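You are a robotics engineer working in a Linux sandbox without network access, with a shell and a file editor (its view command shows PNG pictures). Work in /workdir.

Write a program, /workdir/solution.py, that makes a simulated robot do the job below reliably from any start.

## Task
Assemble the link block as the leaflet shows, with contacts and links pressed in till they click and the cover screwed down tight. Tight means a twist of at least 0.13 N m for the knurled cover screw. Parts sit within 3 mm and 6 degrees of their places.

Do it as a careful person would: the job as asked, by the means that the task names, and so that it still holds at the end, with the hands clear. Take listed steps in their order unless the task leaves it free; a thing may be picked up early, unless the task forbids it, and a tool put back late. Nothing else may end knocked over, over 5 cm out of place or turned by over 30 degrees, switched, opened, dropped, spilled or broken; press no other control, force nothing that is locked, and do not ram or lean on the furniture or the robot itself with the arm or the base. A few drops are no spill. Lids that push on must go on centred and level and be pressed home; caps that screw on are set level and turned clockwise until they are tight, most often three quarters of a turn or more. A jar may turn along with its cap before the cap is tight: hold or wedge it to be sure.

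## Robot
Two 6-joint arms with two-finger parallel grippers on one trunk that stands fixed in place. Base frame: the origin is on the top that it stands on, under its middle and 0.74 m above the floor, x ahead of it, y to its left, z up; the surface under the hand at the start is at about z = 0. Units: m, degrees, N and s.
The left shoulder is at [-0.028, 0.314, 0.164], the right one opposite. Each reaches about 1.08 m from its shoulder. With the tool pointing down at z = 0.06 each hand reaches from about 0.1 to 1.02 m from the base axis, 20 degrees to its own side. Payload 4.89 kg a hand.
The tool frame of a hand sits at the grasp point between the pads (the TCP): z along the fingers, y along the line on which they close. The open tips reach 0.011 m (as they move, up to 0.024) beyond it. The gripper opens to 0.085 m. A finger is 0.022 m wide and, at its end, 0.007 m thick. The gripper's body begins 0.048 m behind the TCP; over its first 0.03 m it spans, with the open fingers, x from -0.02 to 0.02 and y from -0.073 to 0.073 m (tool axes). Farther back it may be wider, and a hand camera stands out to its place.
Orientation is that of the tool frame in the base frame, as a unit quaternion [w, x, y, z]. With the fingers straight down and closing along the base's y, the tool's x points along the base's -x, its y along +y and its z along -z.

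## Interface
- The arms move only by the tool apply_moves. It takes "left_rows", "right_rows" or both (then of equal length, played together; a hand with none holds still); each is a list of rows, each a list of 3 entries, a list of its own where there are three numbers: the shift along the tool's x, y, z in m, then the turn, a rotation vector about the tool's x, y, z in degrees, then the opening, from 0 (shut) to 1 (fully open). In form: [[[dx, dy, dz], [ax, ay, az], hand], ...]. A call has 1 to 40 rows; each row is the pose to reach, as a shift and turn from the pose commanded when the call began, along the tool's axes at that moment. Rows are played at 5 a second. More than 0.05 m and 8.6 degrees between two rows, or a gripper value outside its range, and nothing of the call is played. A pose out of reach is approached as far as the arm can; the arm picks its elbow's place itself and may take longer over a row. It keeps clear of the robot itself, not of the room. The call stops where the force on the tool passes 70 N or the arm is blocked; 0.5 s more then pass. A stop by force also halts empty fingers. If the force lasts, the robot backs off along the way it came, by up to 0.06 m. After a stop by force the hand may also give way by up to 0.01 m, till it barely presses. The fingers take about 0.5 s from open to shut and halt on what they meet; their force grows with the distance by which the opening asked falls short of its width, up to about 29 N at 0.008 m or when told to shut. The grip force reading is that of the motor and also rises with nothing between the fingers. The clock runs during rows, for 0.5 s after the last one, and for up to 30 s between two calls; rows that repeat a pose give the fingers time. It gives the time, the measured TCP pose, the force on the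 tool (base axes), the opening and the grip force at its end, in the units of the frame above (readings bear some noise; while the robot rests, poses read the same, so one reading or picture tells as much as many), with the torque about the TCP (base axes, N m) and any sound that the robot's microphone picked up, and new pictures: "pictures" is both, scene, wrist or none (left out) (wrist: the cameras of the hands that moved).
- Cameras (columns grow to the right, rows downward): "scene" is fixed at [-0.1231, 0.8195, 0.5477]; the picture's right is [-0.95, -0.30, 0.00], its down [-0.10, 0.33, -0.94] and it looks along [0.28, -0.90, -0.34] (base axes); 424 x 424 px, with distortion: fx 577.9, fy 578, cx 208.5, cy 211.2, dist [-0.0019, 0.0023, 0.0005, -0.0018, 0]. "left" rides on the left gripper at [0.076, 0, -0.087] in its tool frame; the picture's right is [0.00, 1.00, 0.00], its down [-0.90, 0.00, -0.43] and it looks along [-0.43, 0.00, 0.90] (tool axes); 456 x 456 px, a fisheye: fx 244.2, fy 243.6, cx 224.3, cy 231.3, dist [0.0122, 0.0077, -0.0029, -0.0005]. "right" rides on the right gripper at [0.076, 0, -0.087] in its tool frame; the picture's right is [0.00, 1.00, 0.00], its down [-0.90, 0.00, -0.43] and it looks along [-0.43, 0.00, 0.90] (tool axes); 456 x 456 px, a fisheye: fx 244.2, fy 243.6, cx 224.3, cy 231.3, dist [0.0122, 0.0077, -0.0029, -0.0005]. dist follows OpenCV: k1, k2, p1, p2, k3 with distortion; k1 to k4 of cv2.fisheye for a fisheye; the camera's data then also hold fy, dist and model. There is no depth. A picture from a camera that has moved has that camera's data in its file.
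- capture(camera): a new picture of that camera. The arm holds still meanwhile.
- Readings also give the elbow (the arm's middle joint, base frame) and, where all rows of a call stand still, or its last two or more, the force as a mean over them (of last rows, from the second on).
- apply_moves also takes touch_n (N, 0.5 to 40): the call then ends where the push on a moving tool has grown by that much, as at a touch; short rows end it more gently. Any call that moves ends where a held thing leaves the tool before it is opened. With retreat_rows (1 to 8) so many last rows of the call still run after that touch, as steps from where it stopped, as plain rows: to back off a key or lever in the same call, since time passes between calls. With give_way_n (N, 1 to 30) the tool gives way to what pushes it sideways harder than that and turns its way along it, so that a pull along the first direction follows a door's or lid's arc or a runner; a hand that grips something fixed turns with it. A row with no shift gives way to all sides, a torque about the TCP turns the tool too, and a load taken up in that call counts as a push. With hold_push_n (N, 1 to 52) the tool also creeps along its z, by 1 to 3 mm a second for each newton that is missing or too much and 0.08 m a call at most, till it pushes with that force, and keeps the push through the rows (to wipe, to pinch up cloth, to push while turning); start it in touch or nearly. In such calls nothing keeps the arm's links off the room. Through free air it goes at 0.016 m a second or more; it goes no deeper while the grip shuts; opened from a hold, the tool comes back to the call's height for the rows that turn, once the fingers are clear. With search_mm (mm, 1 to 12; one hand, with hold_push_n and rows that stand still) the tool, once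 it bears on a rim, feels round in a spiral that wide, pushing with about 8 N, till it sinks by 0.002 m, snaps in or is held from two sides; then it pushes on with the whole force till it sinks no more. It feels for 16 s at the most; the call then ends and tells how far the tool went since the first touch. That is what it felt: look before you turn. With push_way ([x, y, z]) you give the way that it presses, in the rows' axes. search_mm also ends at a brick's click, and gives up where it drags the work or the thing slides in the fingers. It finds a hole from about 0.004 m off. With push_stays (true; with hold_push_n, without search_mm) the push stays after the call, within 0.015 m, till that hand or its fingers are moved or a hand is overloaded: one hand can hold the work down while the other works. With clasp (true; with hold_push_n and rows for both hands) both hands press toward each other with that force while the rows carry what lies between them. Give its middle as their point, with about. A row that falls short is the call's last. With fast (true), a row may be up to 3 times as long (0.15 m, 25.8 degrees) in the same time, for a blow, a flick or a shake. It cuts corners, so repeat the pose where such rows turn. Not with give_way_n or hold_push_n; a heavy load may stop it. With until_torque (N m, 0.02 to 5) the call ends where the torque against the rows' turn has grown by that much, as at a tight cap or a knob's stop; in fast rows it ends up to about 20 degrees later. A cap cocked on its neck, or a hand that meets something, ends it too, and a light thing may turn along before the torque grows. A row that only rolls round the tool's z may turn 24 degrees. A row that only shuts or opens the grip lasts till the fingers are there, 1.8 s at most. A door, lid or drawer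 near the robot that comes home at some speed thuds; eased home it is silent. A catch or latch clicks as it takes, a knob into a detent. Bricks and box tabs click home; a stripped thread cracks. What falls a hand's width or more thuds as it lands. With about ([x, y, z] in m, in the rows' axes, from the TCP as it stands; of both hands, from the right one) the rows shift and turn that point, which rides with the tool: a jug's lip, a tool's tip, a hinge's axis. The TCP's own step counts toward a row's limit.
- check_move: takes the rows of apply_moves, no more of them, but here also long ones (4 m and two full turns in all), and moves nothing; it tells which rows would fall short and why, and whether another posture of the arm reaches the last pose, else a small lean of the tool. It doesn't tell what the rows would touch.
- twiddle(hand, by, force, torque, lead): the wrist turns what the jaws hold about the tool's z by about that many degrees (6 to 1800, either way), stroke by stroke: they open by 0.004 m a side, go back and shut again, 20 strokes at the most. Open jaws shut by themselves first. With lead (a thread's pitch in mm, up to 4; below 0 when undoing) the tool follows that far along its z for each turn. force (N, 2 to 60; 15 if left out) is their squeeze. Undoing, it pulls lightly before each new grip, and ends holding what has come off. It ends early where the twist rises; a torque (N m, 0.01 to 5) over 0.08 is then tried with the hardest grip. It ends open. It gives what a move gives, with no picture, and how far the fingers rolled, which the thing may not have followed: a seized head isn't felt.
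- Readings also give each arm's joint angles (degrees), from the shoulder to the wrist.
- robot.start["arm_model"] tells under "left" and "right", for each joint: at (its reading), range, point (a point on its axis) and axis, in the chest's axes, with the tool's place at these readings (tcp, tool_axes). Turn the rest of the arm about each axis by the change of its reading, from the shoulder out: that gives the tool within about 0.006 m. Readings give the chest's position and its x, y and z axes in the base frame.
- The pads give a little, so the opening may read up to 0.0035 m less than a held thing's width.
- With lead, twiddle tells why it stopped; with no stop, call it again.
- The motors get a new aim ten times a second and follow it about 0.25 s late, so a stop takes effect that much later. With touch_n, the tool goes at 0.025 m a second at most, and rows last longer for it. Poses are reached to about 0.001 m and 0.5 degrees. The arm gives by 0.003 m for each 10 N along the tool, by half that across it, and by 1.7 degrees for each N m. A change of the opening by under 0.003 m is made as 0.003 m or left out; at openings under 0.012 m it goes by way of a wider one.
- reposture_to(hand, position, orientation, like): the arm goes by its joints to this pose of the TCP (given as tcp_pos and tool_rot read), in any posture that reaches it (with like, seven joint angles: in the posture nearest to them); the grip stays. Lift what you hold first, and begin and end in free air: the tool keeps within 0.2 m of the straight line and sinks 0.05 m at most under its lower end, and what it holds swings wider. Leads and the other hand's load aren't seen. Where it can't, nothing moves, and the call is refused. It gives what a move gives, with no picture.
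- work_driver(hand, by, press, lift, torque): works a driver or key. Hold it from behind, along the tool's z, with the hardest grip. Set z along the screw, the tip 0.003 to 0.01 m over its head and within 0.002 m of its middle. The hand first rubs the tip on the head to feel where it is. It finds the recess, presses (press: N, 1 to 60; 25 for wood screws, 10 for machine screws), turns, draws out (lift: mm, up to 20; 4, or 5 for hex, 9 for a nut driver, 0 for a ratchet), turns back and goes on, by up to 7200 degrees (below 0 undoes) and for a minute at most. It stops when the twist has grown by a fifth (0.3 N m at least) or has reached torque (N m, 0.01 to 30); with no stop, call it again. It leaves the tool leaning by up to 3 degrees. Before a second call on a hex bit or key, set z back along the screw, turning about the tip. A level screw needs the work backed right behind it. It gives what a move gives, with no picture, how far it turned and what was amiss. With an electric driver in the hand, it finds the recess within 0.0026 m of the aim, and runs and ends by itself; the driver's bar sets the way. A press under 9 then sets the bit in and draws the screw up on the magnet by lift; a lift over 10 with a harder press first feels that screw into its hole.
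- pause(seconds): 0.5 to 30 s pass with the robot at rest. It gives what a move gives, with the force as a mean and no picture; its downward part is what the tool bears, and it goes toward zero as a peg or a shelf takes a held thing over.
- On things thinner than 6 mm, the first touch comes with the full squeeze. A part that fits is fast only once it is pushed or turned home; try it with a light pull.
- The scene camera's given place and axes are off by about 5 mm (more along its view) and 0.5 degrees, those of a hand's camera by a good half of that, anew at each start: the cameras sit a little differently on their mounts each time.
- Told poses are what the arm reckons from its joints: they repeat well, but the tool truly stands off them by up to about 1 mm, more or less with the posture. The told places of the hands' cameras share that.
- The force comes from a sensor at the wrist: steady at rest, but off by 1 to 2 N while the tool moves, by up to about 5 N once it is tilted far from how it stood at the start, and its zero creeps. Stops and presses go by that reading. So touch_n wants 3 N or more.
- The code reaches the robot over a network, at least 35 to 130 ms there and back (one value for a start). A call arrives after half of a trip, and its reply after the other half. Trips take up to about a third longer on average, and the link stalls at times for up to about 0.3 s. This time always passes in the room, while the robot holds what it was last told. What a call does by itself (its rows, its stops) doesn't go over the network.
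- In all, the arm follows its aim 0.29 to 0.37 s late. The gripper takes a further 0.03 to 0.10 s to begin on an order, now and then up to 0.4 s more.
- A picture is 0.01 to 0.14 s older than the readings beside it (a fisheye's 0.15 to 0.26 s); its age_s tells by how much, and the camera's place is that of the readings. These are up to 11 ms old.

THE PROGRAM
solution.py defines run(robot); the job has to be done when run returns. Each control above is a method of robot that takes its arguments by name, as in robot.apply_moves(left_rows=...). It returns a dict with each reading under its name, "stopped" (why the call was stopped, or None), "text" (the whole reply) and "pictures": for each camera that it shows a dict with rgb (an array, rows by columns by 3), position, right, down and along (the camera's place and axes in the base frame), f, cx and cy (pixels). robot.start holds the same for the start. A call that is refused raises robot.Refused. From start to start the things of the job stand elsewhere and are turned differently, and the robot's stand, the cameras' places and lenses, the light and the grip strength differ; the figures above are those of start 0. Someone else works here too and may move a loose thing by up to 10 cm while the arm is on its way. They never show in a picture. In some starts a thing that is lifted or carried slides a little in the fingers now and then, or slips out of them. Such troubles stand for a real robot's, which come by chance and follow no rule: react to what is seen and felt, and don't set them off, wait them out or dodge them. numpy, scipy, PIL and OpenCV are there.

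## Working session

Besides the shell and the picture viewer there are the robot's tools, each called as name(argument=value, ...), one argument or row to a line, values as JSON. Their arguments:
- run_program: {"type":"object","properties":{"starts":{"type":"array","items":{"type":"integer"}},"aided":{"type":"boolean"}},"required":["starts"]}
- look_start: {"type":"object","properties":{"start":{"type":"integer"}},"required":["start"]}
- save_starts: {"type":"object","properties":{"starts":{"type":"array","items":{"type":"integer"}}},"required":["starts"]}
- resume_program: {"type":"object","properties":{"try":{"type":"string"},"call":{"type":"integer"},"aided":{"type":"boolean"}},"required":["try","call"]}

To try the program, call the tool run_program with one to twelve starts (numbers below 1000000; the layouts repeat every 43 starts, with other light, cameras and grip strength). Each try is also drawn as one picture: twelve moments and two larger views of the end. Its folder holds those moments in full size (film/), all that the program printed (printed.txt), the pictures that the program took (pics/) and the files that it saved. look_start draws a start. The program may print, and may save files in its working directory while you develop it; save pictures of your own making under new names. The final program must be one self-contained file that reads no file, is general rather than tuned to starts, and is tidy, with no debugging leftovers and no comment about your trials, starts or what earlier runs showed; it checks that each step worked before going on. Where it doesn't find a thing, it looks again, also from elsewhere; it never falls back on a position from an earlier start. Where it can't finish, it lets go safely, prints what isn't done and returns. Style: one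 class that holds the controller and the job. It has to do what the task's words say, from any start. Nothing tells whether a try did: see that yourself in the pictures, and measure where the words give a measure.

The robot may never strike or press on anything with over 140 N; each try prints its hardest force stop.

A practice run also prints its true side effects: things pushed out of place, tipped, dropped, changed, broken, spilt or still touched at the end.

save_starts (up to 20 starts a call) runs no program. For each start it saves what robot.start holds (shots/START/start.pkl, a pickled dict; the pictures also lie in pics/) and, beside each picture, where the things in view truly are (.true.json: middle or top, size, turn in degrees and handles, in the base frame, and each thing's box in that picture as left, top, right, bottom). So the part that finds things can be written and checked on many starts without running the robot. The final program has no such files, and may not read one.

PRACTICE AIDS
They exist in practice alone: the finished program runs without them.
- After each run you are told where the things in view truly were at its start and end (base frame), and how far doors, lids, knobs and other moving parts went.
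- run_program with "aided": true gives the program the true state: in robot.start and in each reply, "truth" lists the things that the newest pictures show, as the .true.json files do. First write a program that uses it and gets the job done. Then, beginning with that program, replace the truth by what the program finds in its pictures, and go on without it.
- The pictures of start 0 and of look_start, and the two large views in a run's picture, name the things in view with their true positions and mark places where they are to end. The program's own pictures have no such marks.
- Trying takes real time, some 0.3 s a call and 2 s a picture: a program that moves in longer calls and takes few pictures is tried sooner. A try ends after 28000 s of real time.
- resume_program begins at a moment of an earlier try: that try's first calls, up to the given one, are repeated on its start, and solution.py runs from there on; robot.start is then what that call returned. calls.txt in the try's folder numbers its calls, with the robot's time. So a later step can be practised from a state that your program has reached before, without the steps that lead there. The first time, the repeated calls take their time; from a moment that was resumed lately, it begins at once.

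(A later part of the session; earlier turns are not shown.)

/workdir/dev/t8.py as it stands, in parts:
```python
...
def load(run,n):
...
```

run_program(
  starts=[40,41,42,96,97,98,99,100,101,102],
  aided=false,
)

```text
start 40: the program ran to its end; ended at 839 s after 311 calls; force stops 0; side effects: none; picture: runs/053_start40/film.png
truly, at the start (base frame, m): blue contact base middle [0.338, -0.237, 0.036], turned -97.0 degrees; white phase barrier middle [0.33, -0.387, 0.027], turned -84.0 degrees; white phase barrier middle [0.334, -0.429, 0.027], turned -84.0 degrees; amber clear cover middle [0.242, -0.25, 0.032], turned -90.0 degrees; heavy fork contact middle [0.233, 0.032, 0.024], turned -67.0 degrees; heavy fork contact middle [0.217, -0.032, 0.024], turned -125.0 degrees; heavy fork contact middle [0.291, 0.017, 0.024], turned -94.0 degrees; heavy fork contact middle [0.275, -0.047, 0.024], turned -76.0 degrees; heavy fork contact middle [0.349, 0.003, 0.024], turned -82.0 degrees; heavy fork contact middle [0.333, -0.061, 0.024], turned -63.0 degrees; red blade link middle [0.233, -0.444, 0.023], turned -84.0 degrees; yellow blade link middle [0.238, -0.49, 0.023], turned -84.0 degrees; blue blade link middle [0.229, -0.398, 0.023], turned -84.0 degrees; knurled cover screw middle [0.314, -0.48, 0.018], turned 46.0 degrees; knurled cover screw middle [0.367, -0.474, 0.018], turned 67.0 degrees; green kit board middle [0.287, -0.438, 0.008], turned -84.0 degrees
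truly, at the end (base frame, m): blue contact base middle [0.336, -0.236, 0.036], turned -96.0 degrees; white phase barrier middle [0.338, -0.216, 0.046], turned -96.0 degrees; white phase barrier middle [0.334, -0.255, 0.046], turned -96.0 degrees; amber clear cover middle [0.336, -0.236, 0.079], turned -97.0 degrees; heavy fork contact middle [0.31, -0.273, 0.031], turned -97.0 degrees; heavy fork contact middle [0.315, -0.233, 0.031], turned -96.0 degrees; heavy fork contact middle [0.319, -0.194, 0.031], turned -97.0 degrees; red blade link middle [0.341, -0.196, 0.05], turned -96.0 degrees; yellow blade link middle [0.336, -0.236, 0.05], turned -96.0 degrees; blue blade link middle [0.332, -0.276, 0.05], turned -96.0 degrees; knurled cover screw middle [0.344, -0.166, 0.074], turned 20.0 degrees; knurled cover screw middle [0.329, -0.305, 0.074], turned 43.0 degrees; green kit board middle [0.242, -0.25, 0.011], turned -90.0 degrees; link block leaflet middle [0.58, -0.294, 0.133], turned -85.0 degrees; green kit board middle [0.281, -0.015, 0.008], turned -104.0 degrees; green kit board middle [0.285, -0.438, 0.008], turned -84.0 degrees
The link block is assembled.

start 41: the program ran to its end; ended at 921 s after 341 calls; force stops 0; side effects: none; picture: runs/053_start41/film.png
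truly, at the start (base frame, m): blue contact base middle [0.373, -0.238, 0.036], turned -97.0 degrees; white phase barrier middle [0.308, -0.383, 0.027], turned -96.0 degrees; white phase barrier middle [0.303, -0.424, 0.027], turned -96.0 degrees; amber clear cover middle [0.209, -0.202, 0.032], turned -100.0 degrees; heavy fork contact middle [0.242, 0.034, 0.024], turned -62.0 degrees; heavy fork contact middle [0.232, -0.032, 0.024], turned -120.0 degrees; heavy fork contact middle [0.301, 0.024, 0.024], turned -89.0 degrees; heavy fork contact middle [0.291, -0.041, 0.024], turned -71.0 degrees; heavy fork contact middle [0.36, 0.015, 0.024], turned -77.0 degrees; heavy fork contact middle [0.35, -0.05, 0.024], turned -57.0 degrees; red blade link middle [0.202, -0.418, 0.023], turned -96.0 degrees; yellow blade link middle [0.197, -0.464, 0.023], turned -96.0 degrees; blue blade link middle [0.206, -0.373, 0.023], turned -96.0 degrees; knurled cover screw middle [0.273, -0.47, 0.018], turned 34.0 degrees; knurled cover screw middle [0.327, -0.475, 0.018], turned 55.0 degrees; link block leaflet middle [0.587, -0.282, 0.133], turned -89.0 degrees
truly, at the end (base frame, m): blue contact base middle [0.374, -0.238, 0.036], turned -97.0 degrees; white phase barrier middle [0.376, -0.218, 0.046], turned -97.0 degrees; white phase barrier middle [0.371, -0.258, 0.046], turned -97.0 degrees; amber clear cover middle [0.374, -0.238, 0.079], turned -97.0 degrees; heavy fork contact middle [0.347, -0.275, 0.031], turned -97.0 degrees; heavy fork contact middle [0.352, -0.235, 0.031], turned -98.0 degrees; heavy fork contact middle [0.357, -0.195, 0.031], turned -97.0 degrees; red blade link middle [0.379, -0.198, 0.05], turned -97.0 degrees; yellow blade link middle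 [0.374, -0.238, 0.05], turned -97.0 degrees; blue blade link middle [0.369, -0.277, 0.05], turned -97.0 degrees; knurled cover screw middle [0.383, -0.168, 0.074], turned 14.0 degrees; knurled cover screw middle [0.365, -0.307, 0.074], turned -8.0 degrees; link block leaflet middle [0.587, -0.282, 0.133], turned -89.0 degrees; green kit board middle [0.209, -0.202, 0.011], turned -100.0 degrees; green kit board middle [0.297, -0.008, 0.008], turned -99.0 degrees; green kit board middle [0.281, -0.425, 0.008], turned -96.0 degrees
The link block is assembled.

start 42: the program ran to its end; ended at 899 s after 335 calls; force stops 0; side effects: none; picture: runs/053_start42/film.png
truly, at the start (base frame, m): blue contact base middle [0.379, -0.22, 0.036], turned -103.0 degrees; white phase barrier middle [0.386, -0.388, 0.027], turned -99.0 degrees; white phase barrier middle [0.38, -0.43, 0.027], turned -99.0 degrees; amber clear cover middle [0.26, -0.198, 0.032], turned -79.0 degrees; heavy fork contact middle [0.248, 0.012, 0.024], turned -50.0 degrees; heavy fork contact middle [0.252, -0.054, 0.024], turned -108.0 degrees; heavy fork contact middle [0.308, 0.015, 0.024], turned -77.0 degrees; heavy fork contact middle [0.312, -0.051, 0.024], turned -59.0 degrees; heavy fork contact middle [0.368, 0.018, 0.024], turned -66.0 degrees; heavy fork contact middle [0.372, -0.048, 0.024], turned -46.0 degrees; red blade link middle [0.278, -0.417, 0.023], turned -99.0 degrees; yellow blade link middle [0.271, -0.463, 0.023], turned -99.0 degrees; blue blade link middle [0.286, -0.372, 0.023], turned -99.0 degrees; knurled cover screw middle [0.346, -0.473, 0.018], turned 31.0 degrees; knurled cover screw middle [0.4, -0.481, 0.018], turned 51.0 degrees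; green kit board middle [0.31, -0.018, 0.008], turned -87.0 degrees
truly, at the end (base frame, m): blue contact base middle [0.382, -0.217, 0.036], turned -100.0 degrees; white phase barrier middle [0.385, -0.198, 0.046], turned -100.0 degrees; white phase barrier middle [0.378, -0.237, 0.046], turned -100.0 degrees; amber clear cover middle [0.382, -0.217, 0.079], turned -100.0 degrees; heavy fork contact middle [0.353, -0.253, 0.031], turned -100.0 degrees; heavy fork contact middle [0.36, -0.214, 0.031], turned -100.0 degrees; heavy fork contact middle [0.367, -0.174, 0.031], turned -100.0 degrees; heavy fork contact middle [0.41, -0.182, 0.031], turned -100.0 degrees; red blade link middle [0.389, -0.178, 0.05], turned -100.0 degrees; yellow blade link middle [0.382, -0.217, 0.05], turned -100.0 degrees; blue blade link middle [0.375, -0.257, 0.05], turned -100.0 degrees; knurled cover screw middle [0.394, -0.149, 0.074], turned 11.0 degrees; knurled cover screw middle [0.369, -0.286, 0.074], turned -14.0 degrees; green kit board middle [0.26, -0.198, 0.011], turned -79.0 degrees; link block leaflet middle [0.597, -0.223, 0.133], turned -85.0 degrees; green kit board middle [0.31, -0.018, 0.008], turned -87.0 degrees
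The link block is assembled.

start 96: the program ran to its end; ended at 847 s after 309 calls; force stops 0; side effects: none; picture: runs/053_start96/film.png
truly, at the start (base frame, m): blue contact base middle [0.377, -0.238, 0.036], turned -71.0 degrees; white phase barrier middle [0.354, -0.381, 0.027], turned -81.0 degrees; white phase barrier middle [0.361, -0.422, 0.027], turned -81.0 degrees; amber clear cover middle [0.234, -0.25, 0.032], turned -88.0 degrees; heavy fork contact middle [0.256, 0.008, 0.024], turned -53.0 degrees; heavy fork contact middle [0.256, -0.058, 0.024], turned -111.0 degrees; heavy fork contact middle [0.316, 0.008, 0.024], turned -80.0 degrees; heavy fork contact middle [0.316, -0.058, 0.024], turned -62.0 degrees; heavy fork contact middle [0.376, 0.008, 0.024], turned -68.0 degrees; heavy fork contact middle [0.376, -0.058, 0.024], turned -49.0 degrees; red blade link middle [0.261, -0.443, 0.023], turned -81.0 degrees; yellow blade link middle [0.269, -0.488, 0.023], turned -81.0 degrees; blue blade link middle [0.254, -0.397, 0.023], turned -81.0 degrees; knurled cover screw middle [0.343, -0.474, 0.018], turned 49.0 degrees; knurled cover screw middle [0.397, -0.465, 0.018], turned 70.0 degrees; green kit board middle [0.314, -0.434, 0.008], turned -81.0 degrees
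truly, at the end (base frame, m): blue contact base middle [0.376, -0.238, 0.036], turned -72.0 degrees; white phase barrier middle [0.369, -0.219, 0.046], turned -72.0 degrees; white phase barrier middle [0.382, -0.257, 0.046], turned -72.0 degrees; amber clear cover middle [0.376, -0.239, 0.079], turned -72.0 degrees; heavy fork contact middle [0.368, -0.283, 0.031], turned -72.0 degrees; heavy fork contact middle [0.355, -0.245, 0.031], turned -71.0 degrees; heavy fork contact middle [0.342, -0.207, 0.031], turned -72.0 degrees; red blade link middle [0.363, -0.2, 0.05], turned -72.0 degrees; yellow blade link middle [0.376, -0.238, 0.05], turned -71.0 degrees; blue blade link middle [0.388, -0.276, 0.05], turned -72.0 degrees; knurled cover screw middle [0.354, -0.172, 0.074], turned 30.0 degrees; knurled cover screw middle [0.398, -0.305, 0.074], turned 44.0 degrees; link block leaflet middle [0.561, -0.216, 0.133], turned -89.0 degrees; green kit board middle [0.234, -0.25, 0.011], turned -88.0 degrees; green kit board middle [0.314, -0.025, 0.008], turned -90.0 degrees; green kit board middle [0.311, -0.434, 0.008], turned -80.0 degrees
The link block is assembled.

start 97: the program ran to its end; ended at 877 s after 325 calls; force stops 0; side effects: none; picture: runs/053_start97/film.png
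truly, at the start (base frame, m): blue contact base middle [0.329, -0.243, 0.036], turned -102.0 degrees; white phase barrier middle [0.323, -0.383, 0.027], turned -91.0 degrees; white phase barrier middle [0.322, -0.425, 0.027], turned -91.0 degrees; amber clear cover middle [0.193, -0.233, 0.032], turned -107.0 degrees; heavy fork contact middle [0.26, -0.01, 0.024], turned -40.0 degrees; heavy fork contact middle [0.275, -0.075, 0.024], turned -98.0 degrees; heavy fork contact middle [0.318, 0.003, 0.024], turned -67.0 degrees; heavy fork contact middle [0.333, -0.061, 0.024], turned -49.0 degrees; heavy fork contact middle [0.377, 0.016, 0.024], turned -56.0 degrees; heavy fork contact middle [0.392, -0.048, 0.024], turned -36.0 degrees; red blade link middle [0.22, -0.426, 0.023], turned -91.0 degrees; yellow blade link middle [0.219, -0.472, 0.023], turned -91.0 degrees; blue blade link middle [0.221, -0.38, 0.023], turned -91.0 degrees; knurled cover screw middle [0.295, -0.472, 0.018], turned 38.0 degrees; knurled cover screw middle [0.349, -0.473, 0.018], turned 59.0 degrees; green kit board middle [0.274, -0.428, 0.008], turned -91.0 degrees
truly, at the end (base frame, m): blue contact base middle [0.329, -0.243, 0.036], turned -102.0 degrees; white phase barrier middle [0.334, -0.223, 0.046], turned -102.0 degrees; white phase barrier middle [0.325, -0.262, 0.046], turned -102.0 degrees; amber clear cover middle [0.329, -0.243, 0.079], turned -102.0 degrees; heavy fork contact middle [0.299, -0.277, 0.031], turned -102.0 degrees; heavy fork contact middle [0.308, -0.238, 0.031], turned -103.0 degrees; heavy fork contact middle [0.316, -0.199, 0.031], turned -102.0 degrees; red blade link middle [0.337, -0.203, 0.05], turned -102.0 degrees; yellow blade link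 middle [0.329, -0.243, 0.05], turned -102.0 degrees; blue blade link middle [0.321, -0.282, 0.05], turned -102.0 degrees; knurled cover screw middle [0.344, -0.174, 0.074], turned 6.0 degrees; knurled cover screw middle [0.314, -0.311, 0.074], turned 31.0 degrees; link block leaflet middle [0.599, -0.207, 0.133], turned -96.0 degrees; green kit board middle [0.193, -0.233, 0.011], turned -107.0 degrees; green kit board middle [0.325, -0.029, 0.008], turned -77.0 degrees; green kit board middle [0.277, -0.429, 0.008], turned -92.0 degrees
The link block is assembled.

start 98: the program ran to its end; ended at 929 s after 335 calls; force stops 0; side effects: none; picture: runs/053_start98/film.png
truly, at the start (base frame, m): blue contact base middle [0.387, -0.245, 0.036], turned -85.0 degrees; white phase barrier middle [0.377, -0.395, 0.027], turned -94.0 degrees; white phase barrier middle [0.375, -0.437, 0.027], turned -94.0 degrees; amber clear cover middle [0.22, -0.239, 0.032], turned -91.0 degrees; heavy fork contact middle [0.129, -0.016, 0.024], turned -60.0 degrees; heavy fork contact middle [0.122, -0.081, 0.024], turned -118.0 degrees; heavy fork contact middle [0.189, -0.023, 0.024], turned -86.0 degrees; heavy fork contact middle [0.181, -0.088, 0.024], turned -69.0 degrees; heavy fork contact middle [0.249, -0.03, 0.024], turned -75.0 degrees; heavy fork contact middle [0.241, -0.095, 0.024], turned -55.0 degrees; red blade link middle [0.273, -0.435, 0.023], turned -94.0 degrees; yellow blade link middle [0.27, -0.481, 0.023], turned -94.0 degrees; blue blade link middle [0.275, -0.389, 0.023], turned -94.0 degrees; knurled cover screw middle [0.346, -0.483, 0.018], turned 36.0 degrees; knurled cover screw middle [0.399, -0.487, 0.018],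 turned 57.0 degrees; black pressure gauge middle [0.354, 0.137, 0.041], turned -68.0 degrees
truly, at the end (base frame, m): blue contact base middle [0.387, -0.244, 0.036], turned -85.0 degrees; white phase barrier middle [0.385, -0.225, 0.046], turned -84.0 degrees; white phase barrier middle [0.389, -0.264, 0.046], turned -85.0 degrees; amber clear cover middle [0.387, -0.244, 0.079], turned -85.0 degrees; heavy fork contact middle [0.369, -0.286, 0.031], turned -84.0 degrees; heavy fork contact middle [0.365, -0.246, 0.031], turned -85.0 degrees; heavy fork contact middle [0.361, -0.207, 0.031], turned -85.0 degrees; red blade link middle [0.383, -0.205, 0.05], turned -85.0 degrees; yellow blade link middle [0.387, -0.244, 0.05], turned -85.0 degrees; blue blade link middle [0.391, -0.284, 0.05], turned -85.0 degrees; knurled cover screw middle [0.38, -0.175, 0.074], turned 27.0 degrees; knurled cover screw middle [0.394, -0.314, 0.074], turned 49.0 degrees; link block leaflet middle [0.597, -0.189, 0.133], turned -85.0 degrees; green kit board middle [0.22, -0.239, 0.011], turned -91.0 degrees; green kit board middle [0.19, -0.055, 0.008], turned -96.0 degrees; green kit board middle [0.331, -0.439, 0.008], turned -94.0 degrees
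The link block is assembled.

start 99: the program ran to its end; ended at 852 s after 310 calls; force stops 0; side effects: none; picture: runs/053_start99/film.png
truly, at the start (base frame, m): blue contact base middle [0.33, -0.244, 0.036], turned -95.0 degrees; white phase barrier middle [0.387, -0.393, 0.027], turned -98.0 degrees; white phase barrier middle [0.381, -0.435, 0.027], turned -98.0 degrees; amber clear cover middle [0.179, -0.212, 0.032], turned -93.0 degrees; heavy fork contact middle [0.274, -0.006, 0.024], turned -61.0 degrees; heavy fork contact middle [0.264, -0.071, 0.024], turned -120.0 degrees; heavy fork contact middle [0.334, -0.015, 0.024], turned -88.0 degrees; heavy fork contact middle [0.324, -0.08, 0.024], turned -71.0 degrees; heavy fork contact middle [0.393, -0.023, 0.024], turned -77.0 degrees; heavy fork contact middle [0.383, -0.089, 0.024], turned -57.0 degrees; red blade link middle [0.279, -0.425, 0.023], turned -98.0 degrees; yellow blade link middle [0.273, -0.47, 0.023], turned -98.0 degrees; blue blade link middle [0.286, -0.379, 0.023], turned -98.0 degrees; knurled cover screw middle [0.349, -0.479, 0.018], turned 32.0 degrees; knurled cover screw middle [0.402, -0.486, 0.018], turned 53.0 degrees; green kit board middle [0.333, -0.432, 0.008], turned -98.0 degrees
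truly, at the end (base frame, m): blue contact base middle [0.33, -0.244, 0.036], turned -95.0 degrees; white phase barrier middle [0.331, -0.224, 0.046], turned -95.0 degrees; white phase barrier middle [0.328, -0.263, 0.046], turned -95.0 degrees; amber clear cover middle [0.329, -0.244, 0.079], turned -95.0 degrees; heavy fork contact middle [0.304, -0.282, 0.031], turned -96.0 degrees; heavy fork contact middle [0.308, -0.242, 0.031], turned -95.0 degrees; heavy fork contact middle [0.311, -0.202, 0.031], turned -95.0 degrees; heavy fork contact middle [0.355, -0.206, 0.031], turned -96.0 degrees; red blade link middle [0.333, -0.204, 0.05], turned -95.0 degrees; yellow blade link middle [0.33, -0.244, 0.05], turned -95.0 degrees; blue blade link middle [0.326, -0.284, 0.05], turned -95.0 degrees; knurled cover screw middle [0.336, -0.174, 0.074], turned 20.0 degrees; knurled cover screw middle [0.323, -0.313, 0.074], turned 19.0 degrees; link block leaflet middle [0.58, -0.228, 0.133], turned -94.0 degrees; green kit board middle [0.328, -0.047, 0.008], turned -98.0 degrees; green kit board middle [0.179, -0.212, 0.011], turned -93.0 degrees
The link block is assembled.

start 100: the program ran to its end; ended at 890 s after 338 calls; force stops 0; side effects: none; picture: runs/053_start100/film.png
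truly, at the start (base frame, m): blue contact base middle [0.386, -0.247, 0.036], turned -96.0 degrees; white phase barrier middle [0.31, -0.399, 0.027], turned -97.0 degrees; white phase barrier middle [0.305, -0.44, 0.027], turned -97.0 degrees; amber clear cover middle [0.207, -0.203, 0.032], turned -85.0 degrees; heavy fork contact middle [0.224, -0.001, 0.024], turned -53.0 degrees; heavy fork contact middle [0.224, -0.067, 0.024], turned -111.0 degrees; heavy fork contact middle [0.284, 0.0, 0.024], turned -80.0 degrees; heavy fork contact middle [0.284, -0.066, 0.024], turned -62.0 degrees; heavy fork contact middle [0.344, 0.0, 0.024], turned -68.0 degrees; heavy fork contact middle [0.344, -0.066, 0.024], turned -48.0 degrees; red blade link middle [0.203, -0.432, 0.023], turned -97.0 degrees; yellow blade link middle [0.198, -0.478, 0.023], turned -97.0 degrees; blue blade link middle [0.209, -0.387, 0.023], turned -97.0 degrees; knurled cover screw middle [0.274, -0.485, 0.018], turned 33.0 degrees; knurled cover screw middle [0.327, -0.491, 0.018], turned 54.0 degrees; link block leaflet middle [0.594, -0.176, 0.133], turned -86.0 degrees
truly, at the end (base frame, m): blue contact base middle [0.384, -0.246, 0.036], turned -96.0 degrees; white phase barrier middle [0.386, -0.226, 0.046], turned -96.0 degrees; white phase barrier middle [0.382, -0.266, 0.046], turned -96.0 degrees; amber clear cover middle [0.384, -0.246, 0.079], turned -96.0 degrees; heavy fork contact middle [0.358, -0.283, 0.031], turned -96.0 degrees; heavy fork contact middle [0.362, -0.244, 0.031], turned -96.0 degrees; heavy fork contact middle [0.367, -0.204, 0.031], turned -96.0 degrees; red blade link middle [0.389, -0.206, 0.05], turned -96.0 degrees; yellow blade link middle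 [0.384, -0.246, 0.05], turned -96.0 degrees; blue blade link middle [0.38, -0.286, 0.05], turned -96.0 degrees; knurled cover screw middle [0.392, -0.176, 0.074], turned -41.0 degrees; knurled cover screw middle [0.377, -0.316, 0.074], turned 45.0 degrees; link block leaflet middle [0.594, -0.176, 0.133], turned -86.0 degrees; green kit board middle [0.207, -0.203, 0.011], turned -85.0 degrees; green kit board middle [0.281, -0.034, 0.008], turned -90.0 degrees; green kit board middle [0.272, -0.439, 0.008], turned -97.0 degrees
The link block is assembled.

start 101: the program ran to its end; ended at 922 s after 349 calls; force stops 0; side effects: none; picture: runs/053_start101/film.png
truly, at the start (base frame, m): blue contact base middle [0.321, -0.251, 0.036], turned -85.0 degrees; white phase barrier middle [0.365, -0.393, 0.027], turned -85.0 degrees; white phase barrier middle [0.368, -0.435, 0.027], turned -85.0 degrees; amber clear cover middle [0.209, -0.242, 0.032], turned -92.0 degrees; heavy fork contact middle [0.268, 0.038, 0.024], turned -49.0 degrees; heavy fork contact middle [0.273, -0.028, 0.024], turned -107.0 degrees; heavy fork contact middle [0.328, 0.042, 0.024], turned -76.0 degrees; heavy fork contact middle [0.333, -0.024, 0.024], turned -58.0 degrees; heavy fork contact middle [0.388, 0.046, 0.024], turned -64.0 degrees; heavy fork contact middle [0.393, -0.02, 0.024], turned -44.0 degrees; red blade link middle [0.267, -0.447, 0.023], turned -85.0 degrees; yellow blade link middle [0.271, -0.493, 0.023], turned -85.0 degrees; blue blade link middle [0.263, -0.401, 0.023], turned -85.0 degrees; knurled cover screw middle [0.346, -0.485, 0.018], turned 44.0 degrees; knurled cover screw middle [0.4, -0.481, 0.018], turned 65.0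 degrees; green kit board middle [0.321, -0.443, 0.008], turned -85.0 degrees
truly, at the end (base frame, m): blue contact base middle [0.323, -0.251, 0.036], turned -85.0 degrees; white phase barrier middle [0.321, -0.231, 0.046], turned -85.0 degrees; white phase barrier middle [0.325, -0.27, 0.046], turned -85.0 degrees; amber clear cover middle [0.323, -0.251, 0.079], turned -85.0 degrees; heavy fork contact middle [0.304, -0.292, 0.031], turned -85.0 degrees; heavy fork contact middle [0.301, -0.253, 0.031], turned -85.0 degrees; heavy fork contact middle [0.297, -0.213, 0.031], turned -86.0 degrees; red blade link middle [0.319, -0.211, 0.05], turned -85.0 degrees; yellow blade link middle [0.323, -0.251, 0.05], turned -85.0 degrees; blue blade link middle [0.326, -0.29, 0.05], turned -85.0 degrees; knurled cover screw middle [0.316, -0.181, 0.074], turned 30.0 degrees; knurled cover screw middle [0.329, -0.32, 0.074], turned 4.0 degrees; link block leaflet middle [0.604, -0.209, 0.133], turned -87.0 degrees; green kit board middle [0.209, -0.242, 0.011], turned -92.0 degrees; green kit board middle [0.333, 0.01, 0.008], turned -85.0 degrees; green kit board middle [0.326, -0.443, 0.008], turned -85.0 degrees
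The link block is assembled.

start 102: the program ran to its end; ended at 879 s after 338 calls; force stops 0; side effects: none; picture: runs/053_start102/film.png
truly, at the start (base frame, m): blue contact base middle [0.369, -0.235, 0.036], turned -70.0 degrees; white phase barrier middle [0.343, -0.387, 0.027], turned -95.0 degrees; white phase barrier middle [0.339, -0.429, 0.027], turned -95.0 degrees; amber clear cover middle [0.224, -0.245, 0.032], turned -90.0 degrees; heavy fork contact middle [0.159, -0.02, 0.024], turned -36.0 degrees; heavy fork contact middle [0.178, -0.083, 0.024], turned -94.0 degrees; heavy fork contact middle [0.216, -0.002, 0.024], turned -62.0 degrees; heavy fork contact middle [0.235, -0.065, 0.024], turned -45.0 degrees; heavy fork contact middle [0.273, 0.016, 0.024], turned -51.0 degrees; heavy fork contact middle [0.293, -0.047, 0.024], turned -31.0 degrees; red blade link middle [0.237, -0.424, 0.023], turned -95.0 degrees; yellow blade link middle [0.233, -0.47, 0.023], turned -95.0 degrees; blue blade link middle [0.241, -0.378, 0.023], turned -95.0 degrees; knurled cover screw middle [0.309, -0.475, 0.018], turned 35.0 degrees; knurled cover screw middle [0.363, -0.479, 0.018], turned 55.0 degrees; green kit board middle [0.291, -0.429, 0.008], turned -95.0 degrees
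truly, at the end (base frame, m): blue contact base middle [0.37, -0.235, 0.036], turned -70.0 degrees; white phase barrier middle [0.363, -0.216, 0.046], turned -70.0 degrees; white phase barrier middle [0.377, -0.254, 0.046], turned -70.0 degrees; amber clear cover middle [0.37, -0.235, 0.079], turned -70.0 degrees; heavy fork contact middle [0.363, -0.28, 0.031], turned -69.0 degrees; heavy fork contact middle [0.349, -0.242, 0.031], turned -70.0 degrees; heavy fork contact middle [0.335, -0.205, 0.031], turned -70.0 degrees; red blade link middle [0.356, -0.197, 0.05], turned -70.0 degrees; yellow blade link middle [0.37, -0.235, 0.05], turned -70.0 degrees; blue blade link middle [0.384, -0.272, 0.05], turned -70.0 degrees; knurled cover screw middle [0.346, -0.169, 0.074], turned 44.0 degrees; knurled cover screw middle [0.394, -0.301, 0.074], turned 61.0 degrees; link block leaflet middle [0.581, -0.226, 0.133], turned -87.0 degrees; green kit board middle [0.224, -0.245, 0.011], turned -90.0 degrees; green kit board middle [0.226, -0.033, 0.008], turned -73.0 degrees; green kit board middle [0.296, -0.429, 0.008], turned -95.0 degrees
The link block is assembled.
```

```bash
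cd /workdir && grep -h "twiddle" runs/052_*/log.txt | sed 's/.*{//' | cut -c1-330 | sed 's/rolled[^,;]*//' | awk '{k=$0; gsub(/-?[0-9]+(\.[0-9]+)? degrees/,"N deg",k); c[k]++} END{for(x in c) print c[x], x}' | sort -rn | head -30; ls runs/053_start42; grep -n twiddle runs/053_start42/calls.txt | cut -c1-400
```

```text
32 'hand': 'left', 'by': 900, 'force': 15, 'lead': 1.0, 'torque': 0.19} ['fingers , 'strokes: 6']
11 'hand': 'left', 'by': 900, 'force': 15, 'lead': 1.0, 'torque': 0.19} ['fingers , 'strokes: 4', 'stopped: the twist at the wrist rose to the torque asked for']
5 'hand': 'left', 'by': 900, 'force': 15, 'lead': 1.0, 'torque': 0.19} ['fingers , 'strokes: 5', 'stopped: the twist at the wrist rose to the torque asked for']
4 'hand': 'left', 'by': 900, 'force': 15, 'lead': 1.0, 'torque': 0.19} ['head pan, tilt: [-23.8, 63.2]', 'fingers , 'strokes: 6']
4 'hand': 'left', 'by': 900, 'force': 15, 'lead': 1.0, 'torque': 0.19} ['head pan, tilt: [-23.1, 62.0]', 'fingers , 'strokes: 6']
2 'hand': 'left', 'by': 900, 'force': 15, 'lead': 1.0, 'torque': 0.19} ['head pan, tilt: [-23.1, 62.0]', 'fingers , 'strokes: 5', 'stopped: the twist at the wrist rose to the torque asked for']
1 'hand': 'left', 'by': 900, 'force': 15, 'lead': 1.0, 'torque': 0.19} ['head pan, tilt: [-23.8, 63.2]', 'fingers , 'strokes: 5', 'stopped: the twist at the wrist rose to the torque asked for']
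1 'hand': 'left', 'by': 900, 'force': 15, 'lead': 1.0, 'torque': 0.19} ['head pan, tilt: [-23.8, 63.2]', 'fingers , 'strokes: 4', 'stopped: the twist at the wrist rose to the torque asked for']
calls.txt
film
film.png
pics
printed.txt
solution.py
298:298 589.0 s twiddle
299:299 648.1 s twiddle
300:300 690.9 s twiddle
326:326 782.9 s twiddle
327:327 843.0 s twiddle
328:328 885.3 s twiddle
```

View /workdir/runs/053_start42/film.png

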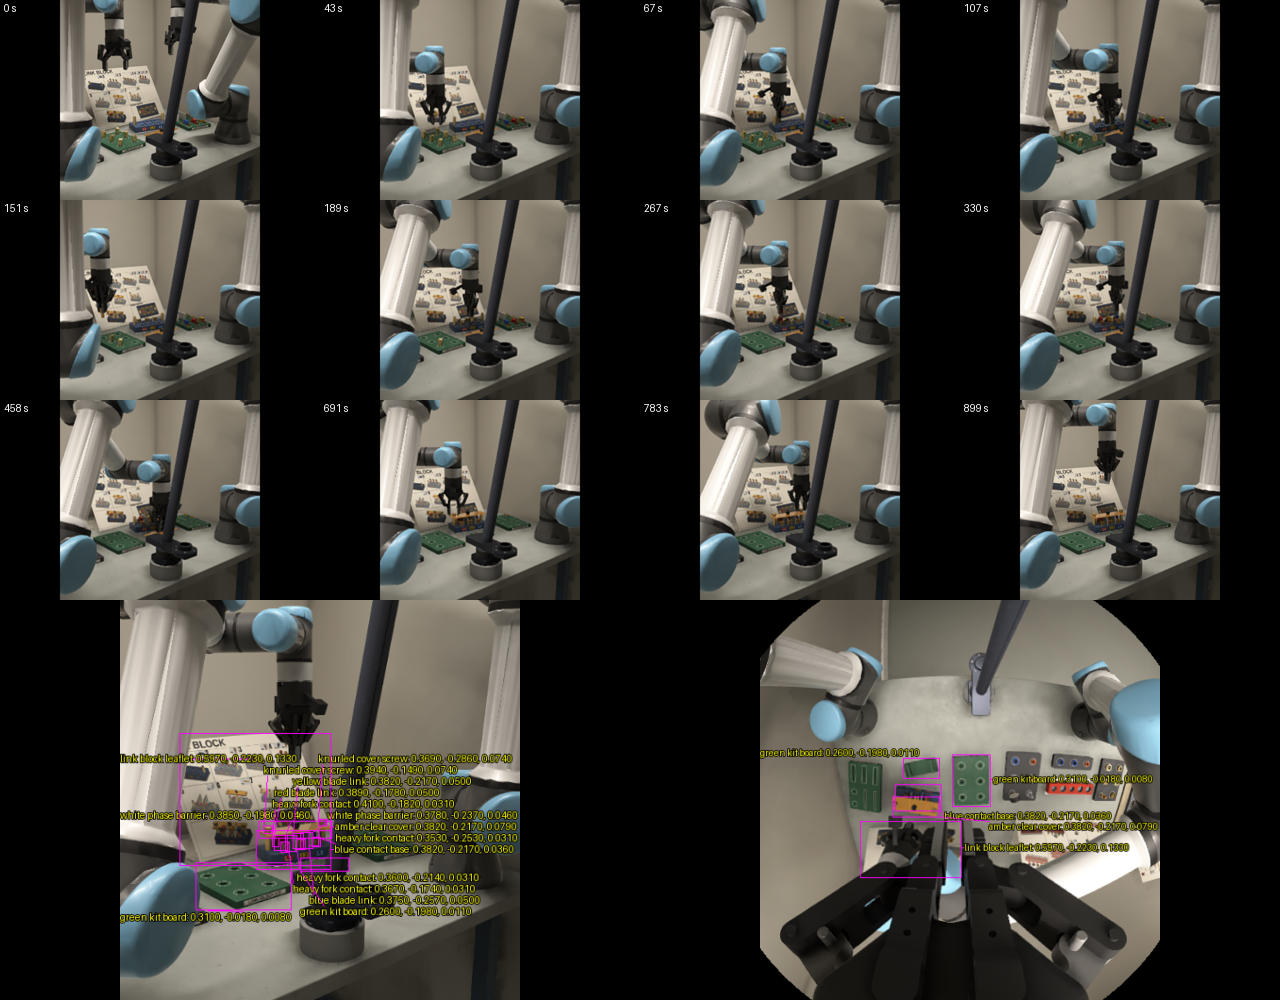

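```bash
cd /workdir && grep -h "twiddle" runs/*/log.txt | grep -o "stopped: [^']*" | sort | uniq -c; grep -h -o "heard[^']*" runs/04[2-7]*/log.txt runs/052*/log.txt | sed 's/[0-9.]\+/N/g' | cut -c1-70 | sort | uniq -c | sort -rn | head -12; ls runs/053_start42/pics | grep png | tail -22 | tr '\n' ' '; cmp solution.py runs/053_start42/solution.py && echo same
```

```text
    121 stopped: the twist at the wrist rose to the torque asked for
    360 heard: snap
      1 heard: thud
194_left.png 207_left.png 215_left.png 228_left.png 236_left.png 242_left.png 250_left.png 257_left.png 265_left.png 273_left.png 278_left.png 286_left.png 292_left.png 295_left.png 296_left.png 303_left.png 323_left.png 331_left.png 338_left.png 357_left.png 364_left.png 370_left.png same
```

```bash
cd /workdir && python3 - <<'E'
import glob,json,cv2,numpy as np
rows=[]
for d in sorted(glob.glob('runs/053_*'),key=lambda s:int(s.split('start')[1])):
    fs=sorted(glob.glob(d+'/pics/*_left.png'))
    # last picture taken with the hand turned -90 and high over the block, before the cover goes on
    pick=None
    for f in fs:
        c=json.load(open(f[:-4]+'.json')); p=c['position']
        if abs(p[2]-0.2)<0.004 and abs(c['right'][0])>0.9 and p[0]>0.3 and -0.27<p[1]<-0.2 and abs(c['along'][2]+0.9)<0.02: pick=f
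    im=cv2.imread(pick)[20:220,128:328]; im=cv2.resize(im,None,fx=1.7,fy=1.7,interpolation=cv2.INTER_CUBIC)
    im=np.clip(im.astype(float)*130/np.percentile(im,80),0,255).astype(np.uint8)
    cv2.putText(im,d.split('start')[1]+' '+pick.split('/')[-1][:3],(4,18),0,0.6,(0,255,255),2); rows.append(im)
cv2.imwrite('v/a.png',np.vstack([np.hstack(rows[:5]),np.hstack(rows[5:])]))
E
```

```text
(no output)
```

View /workdir/v/a.png

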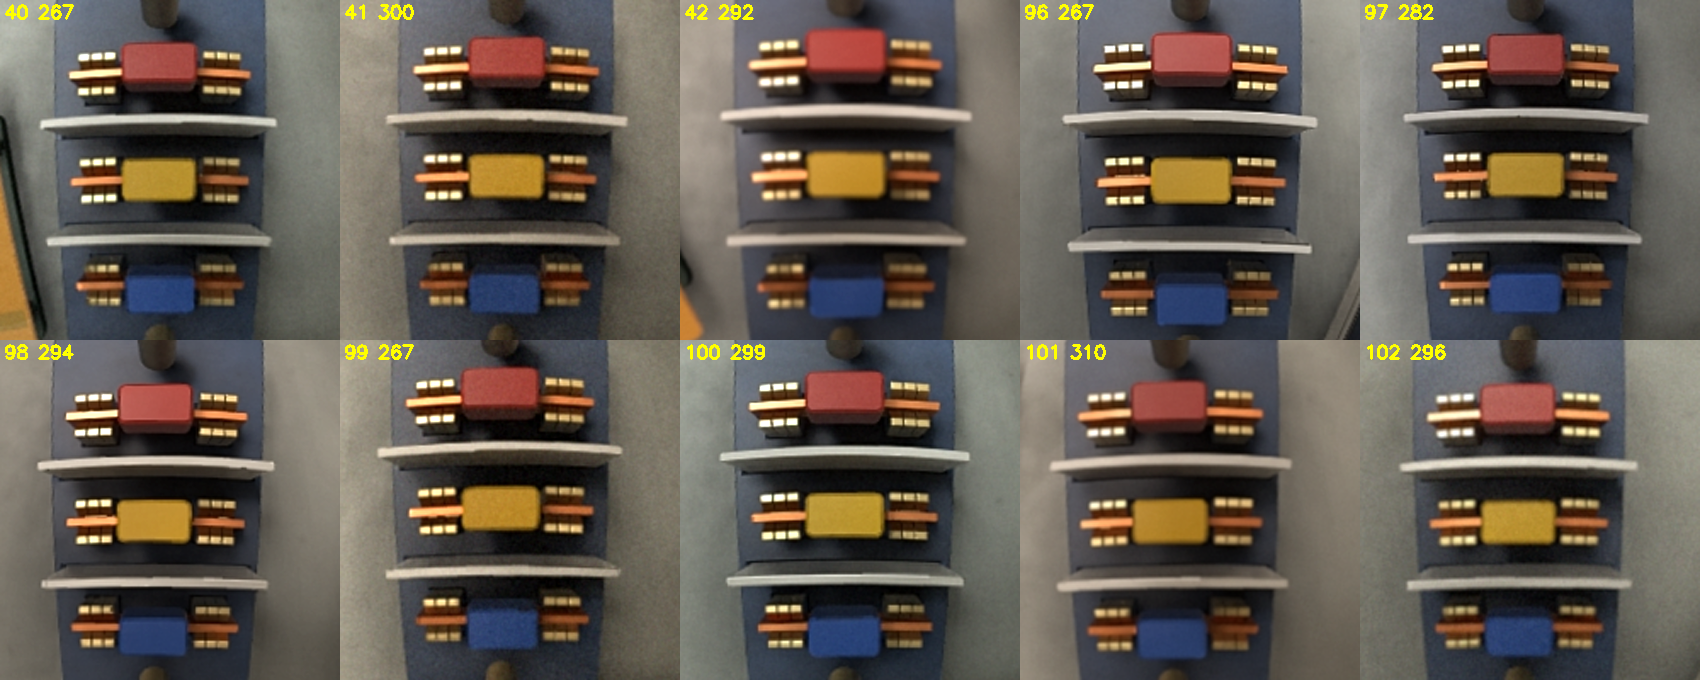

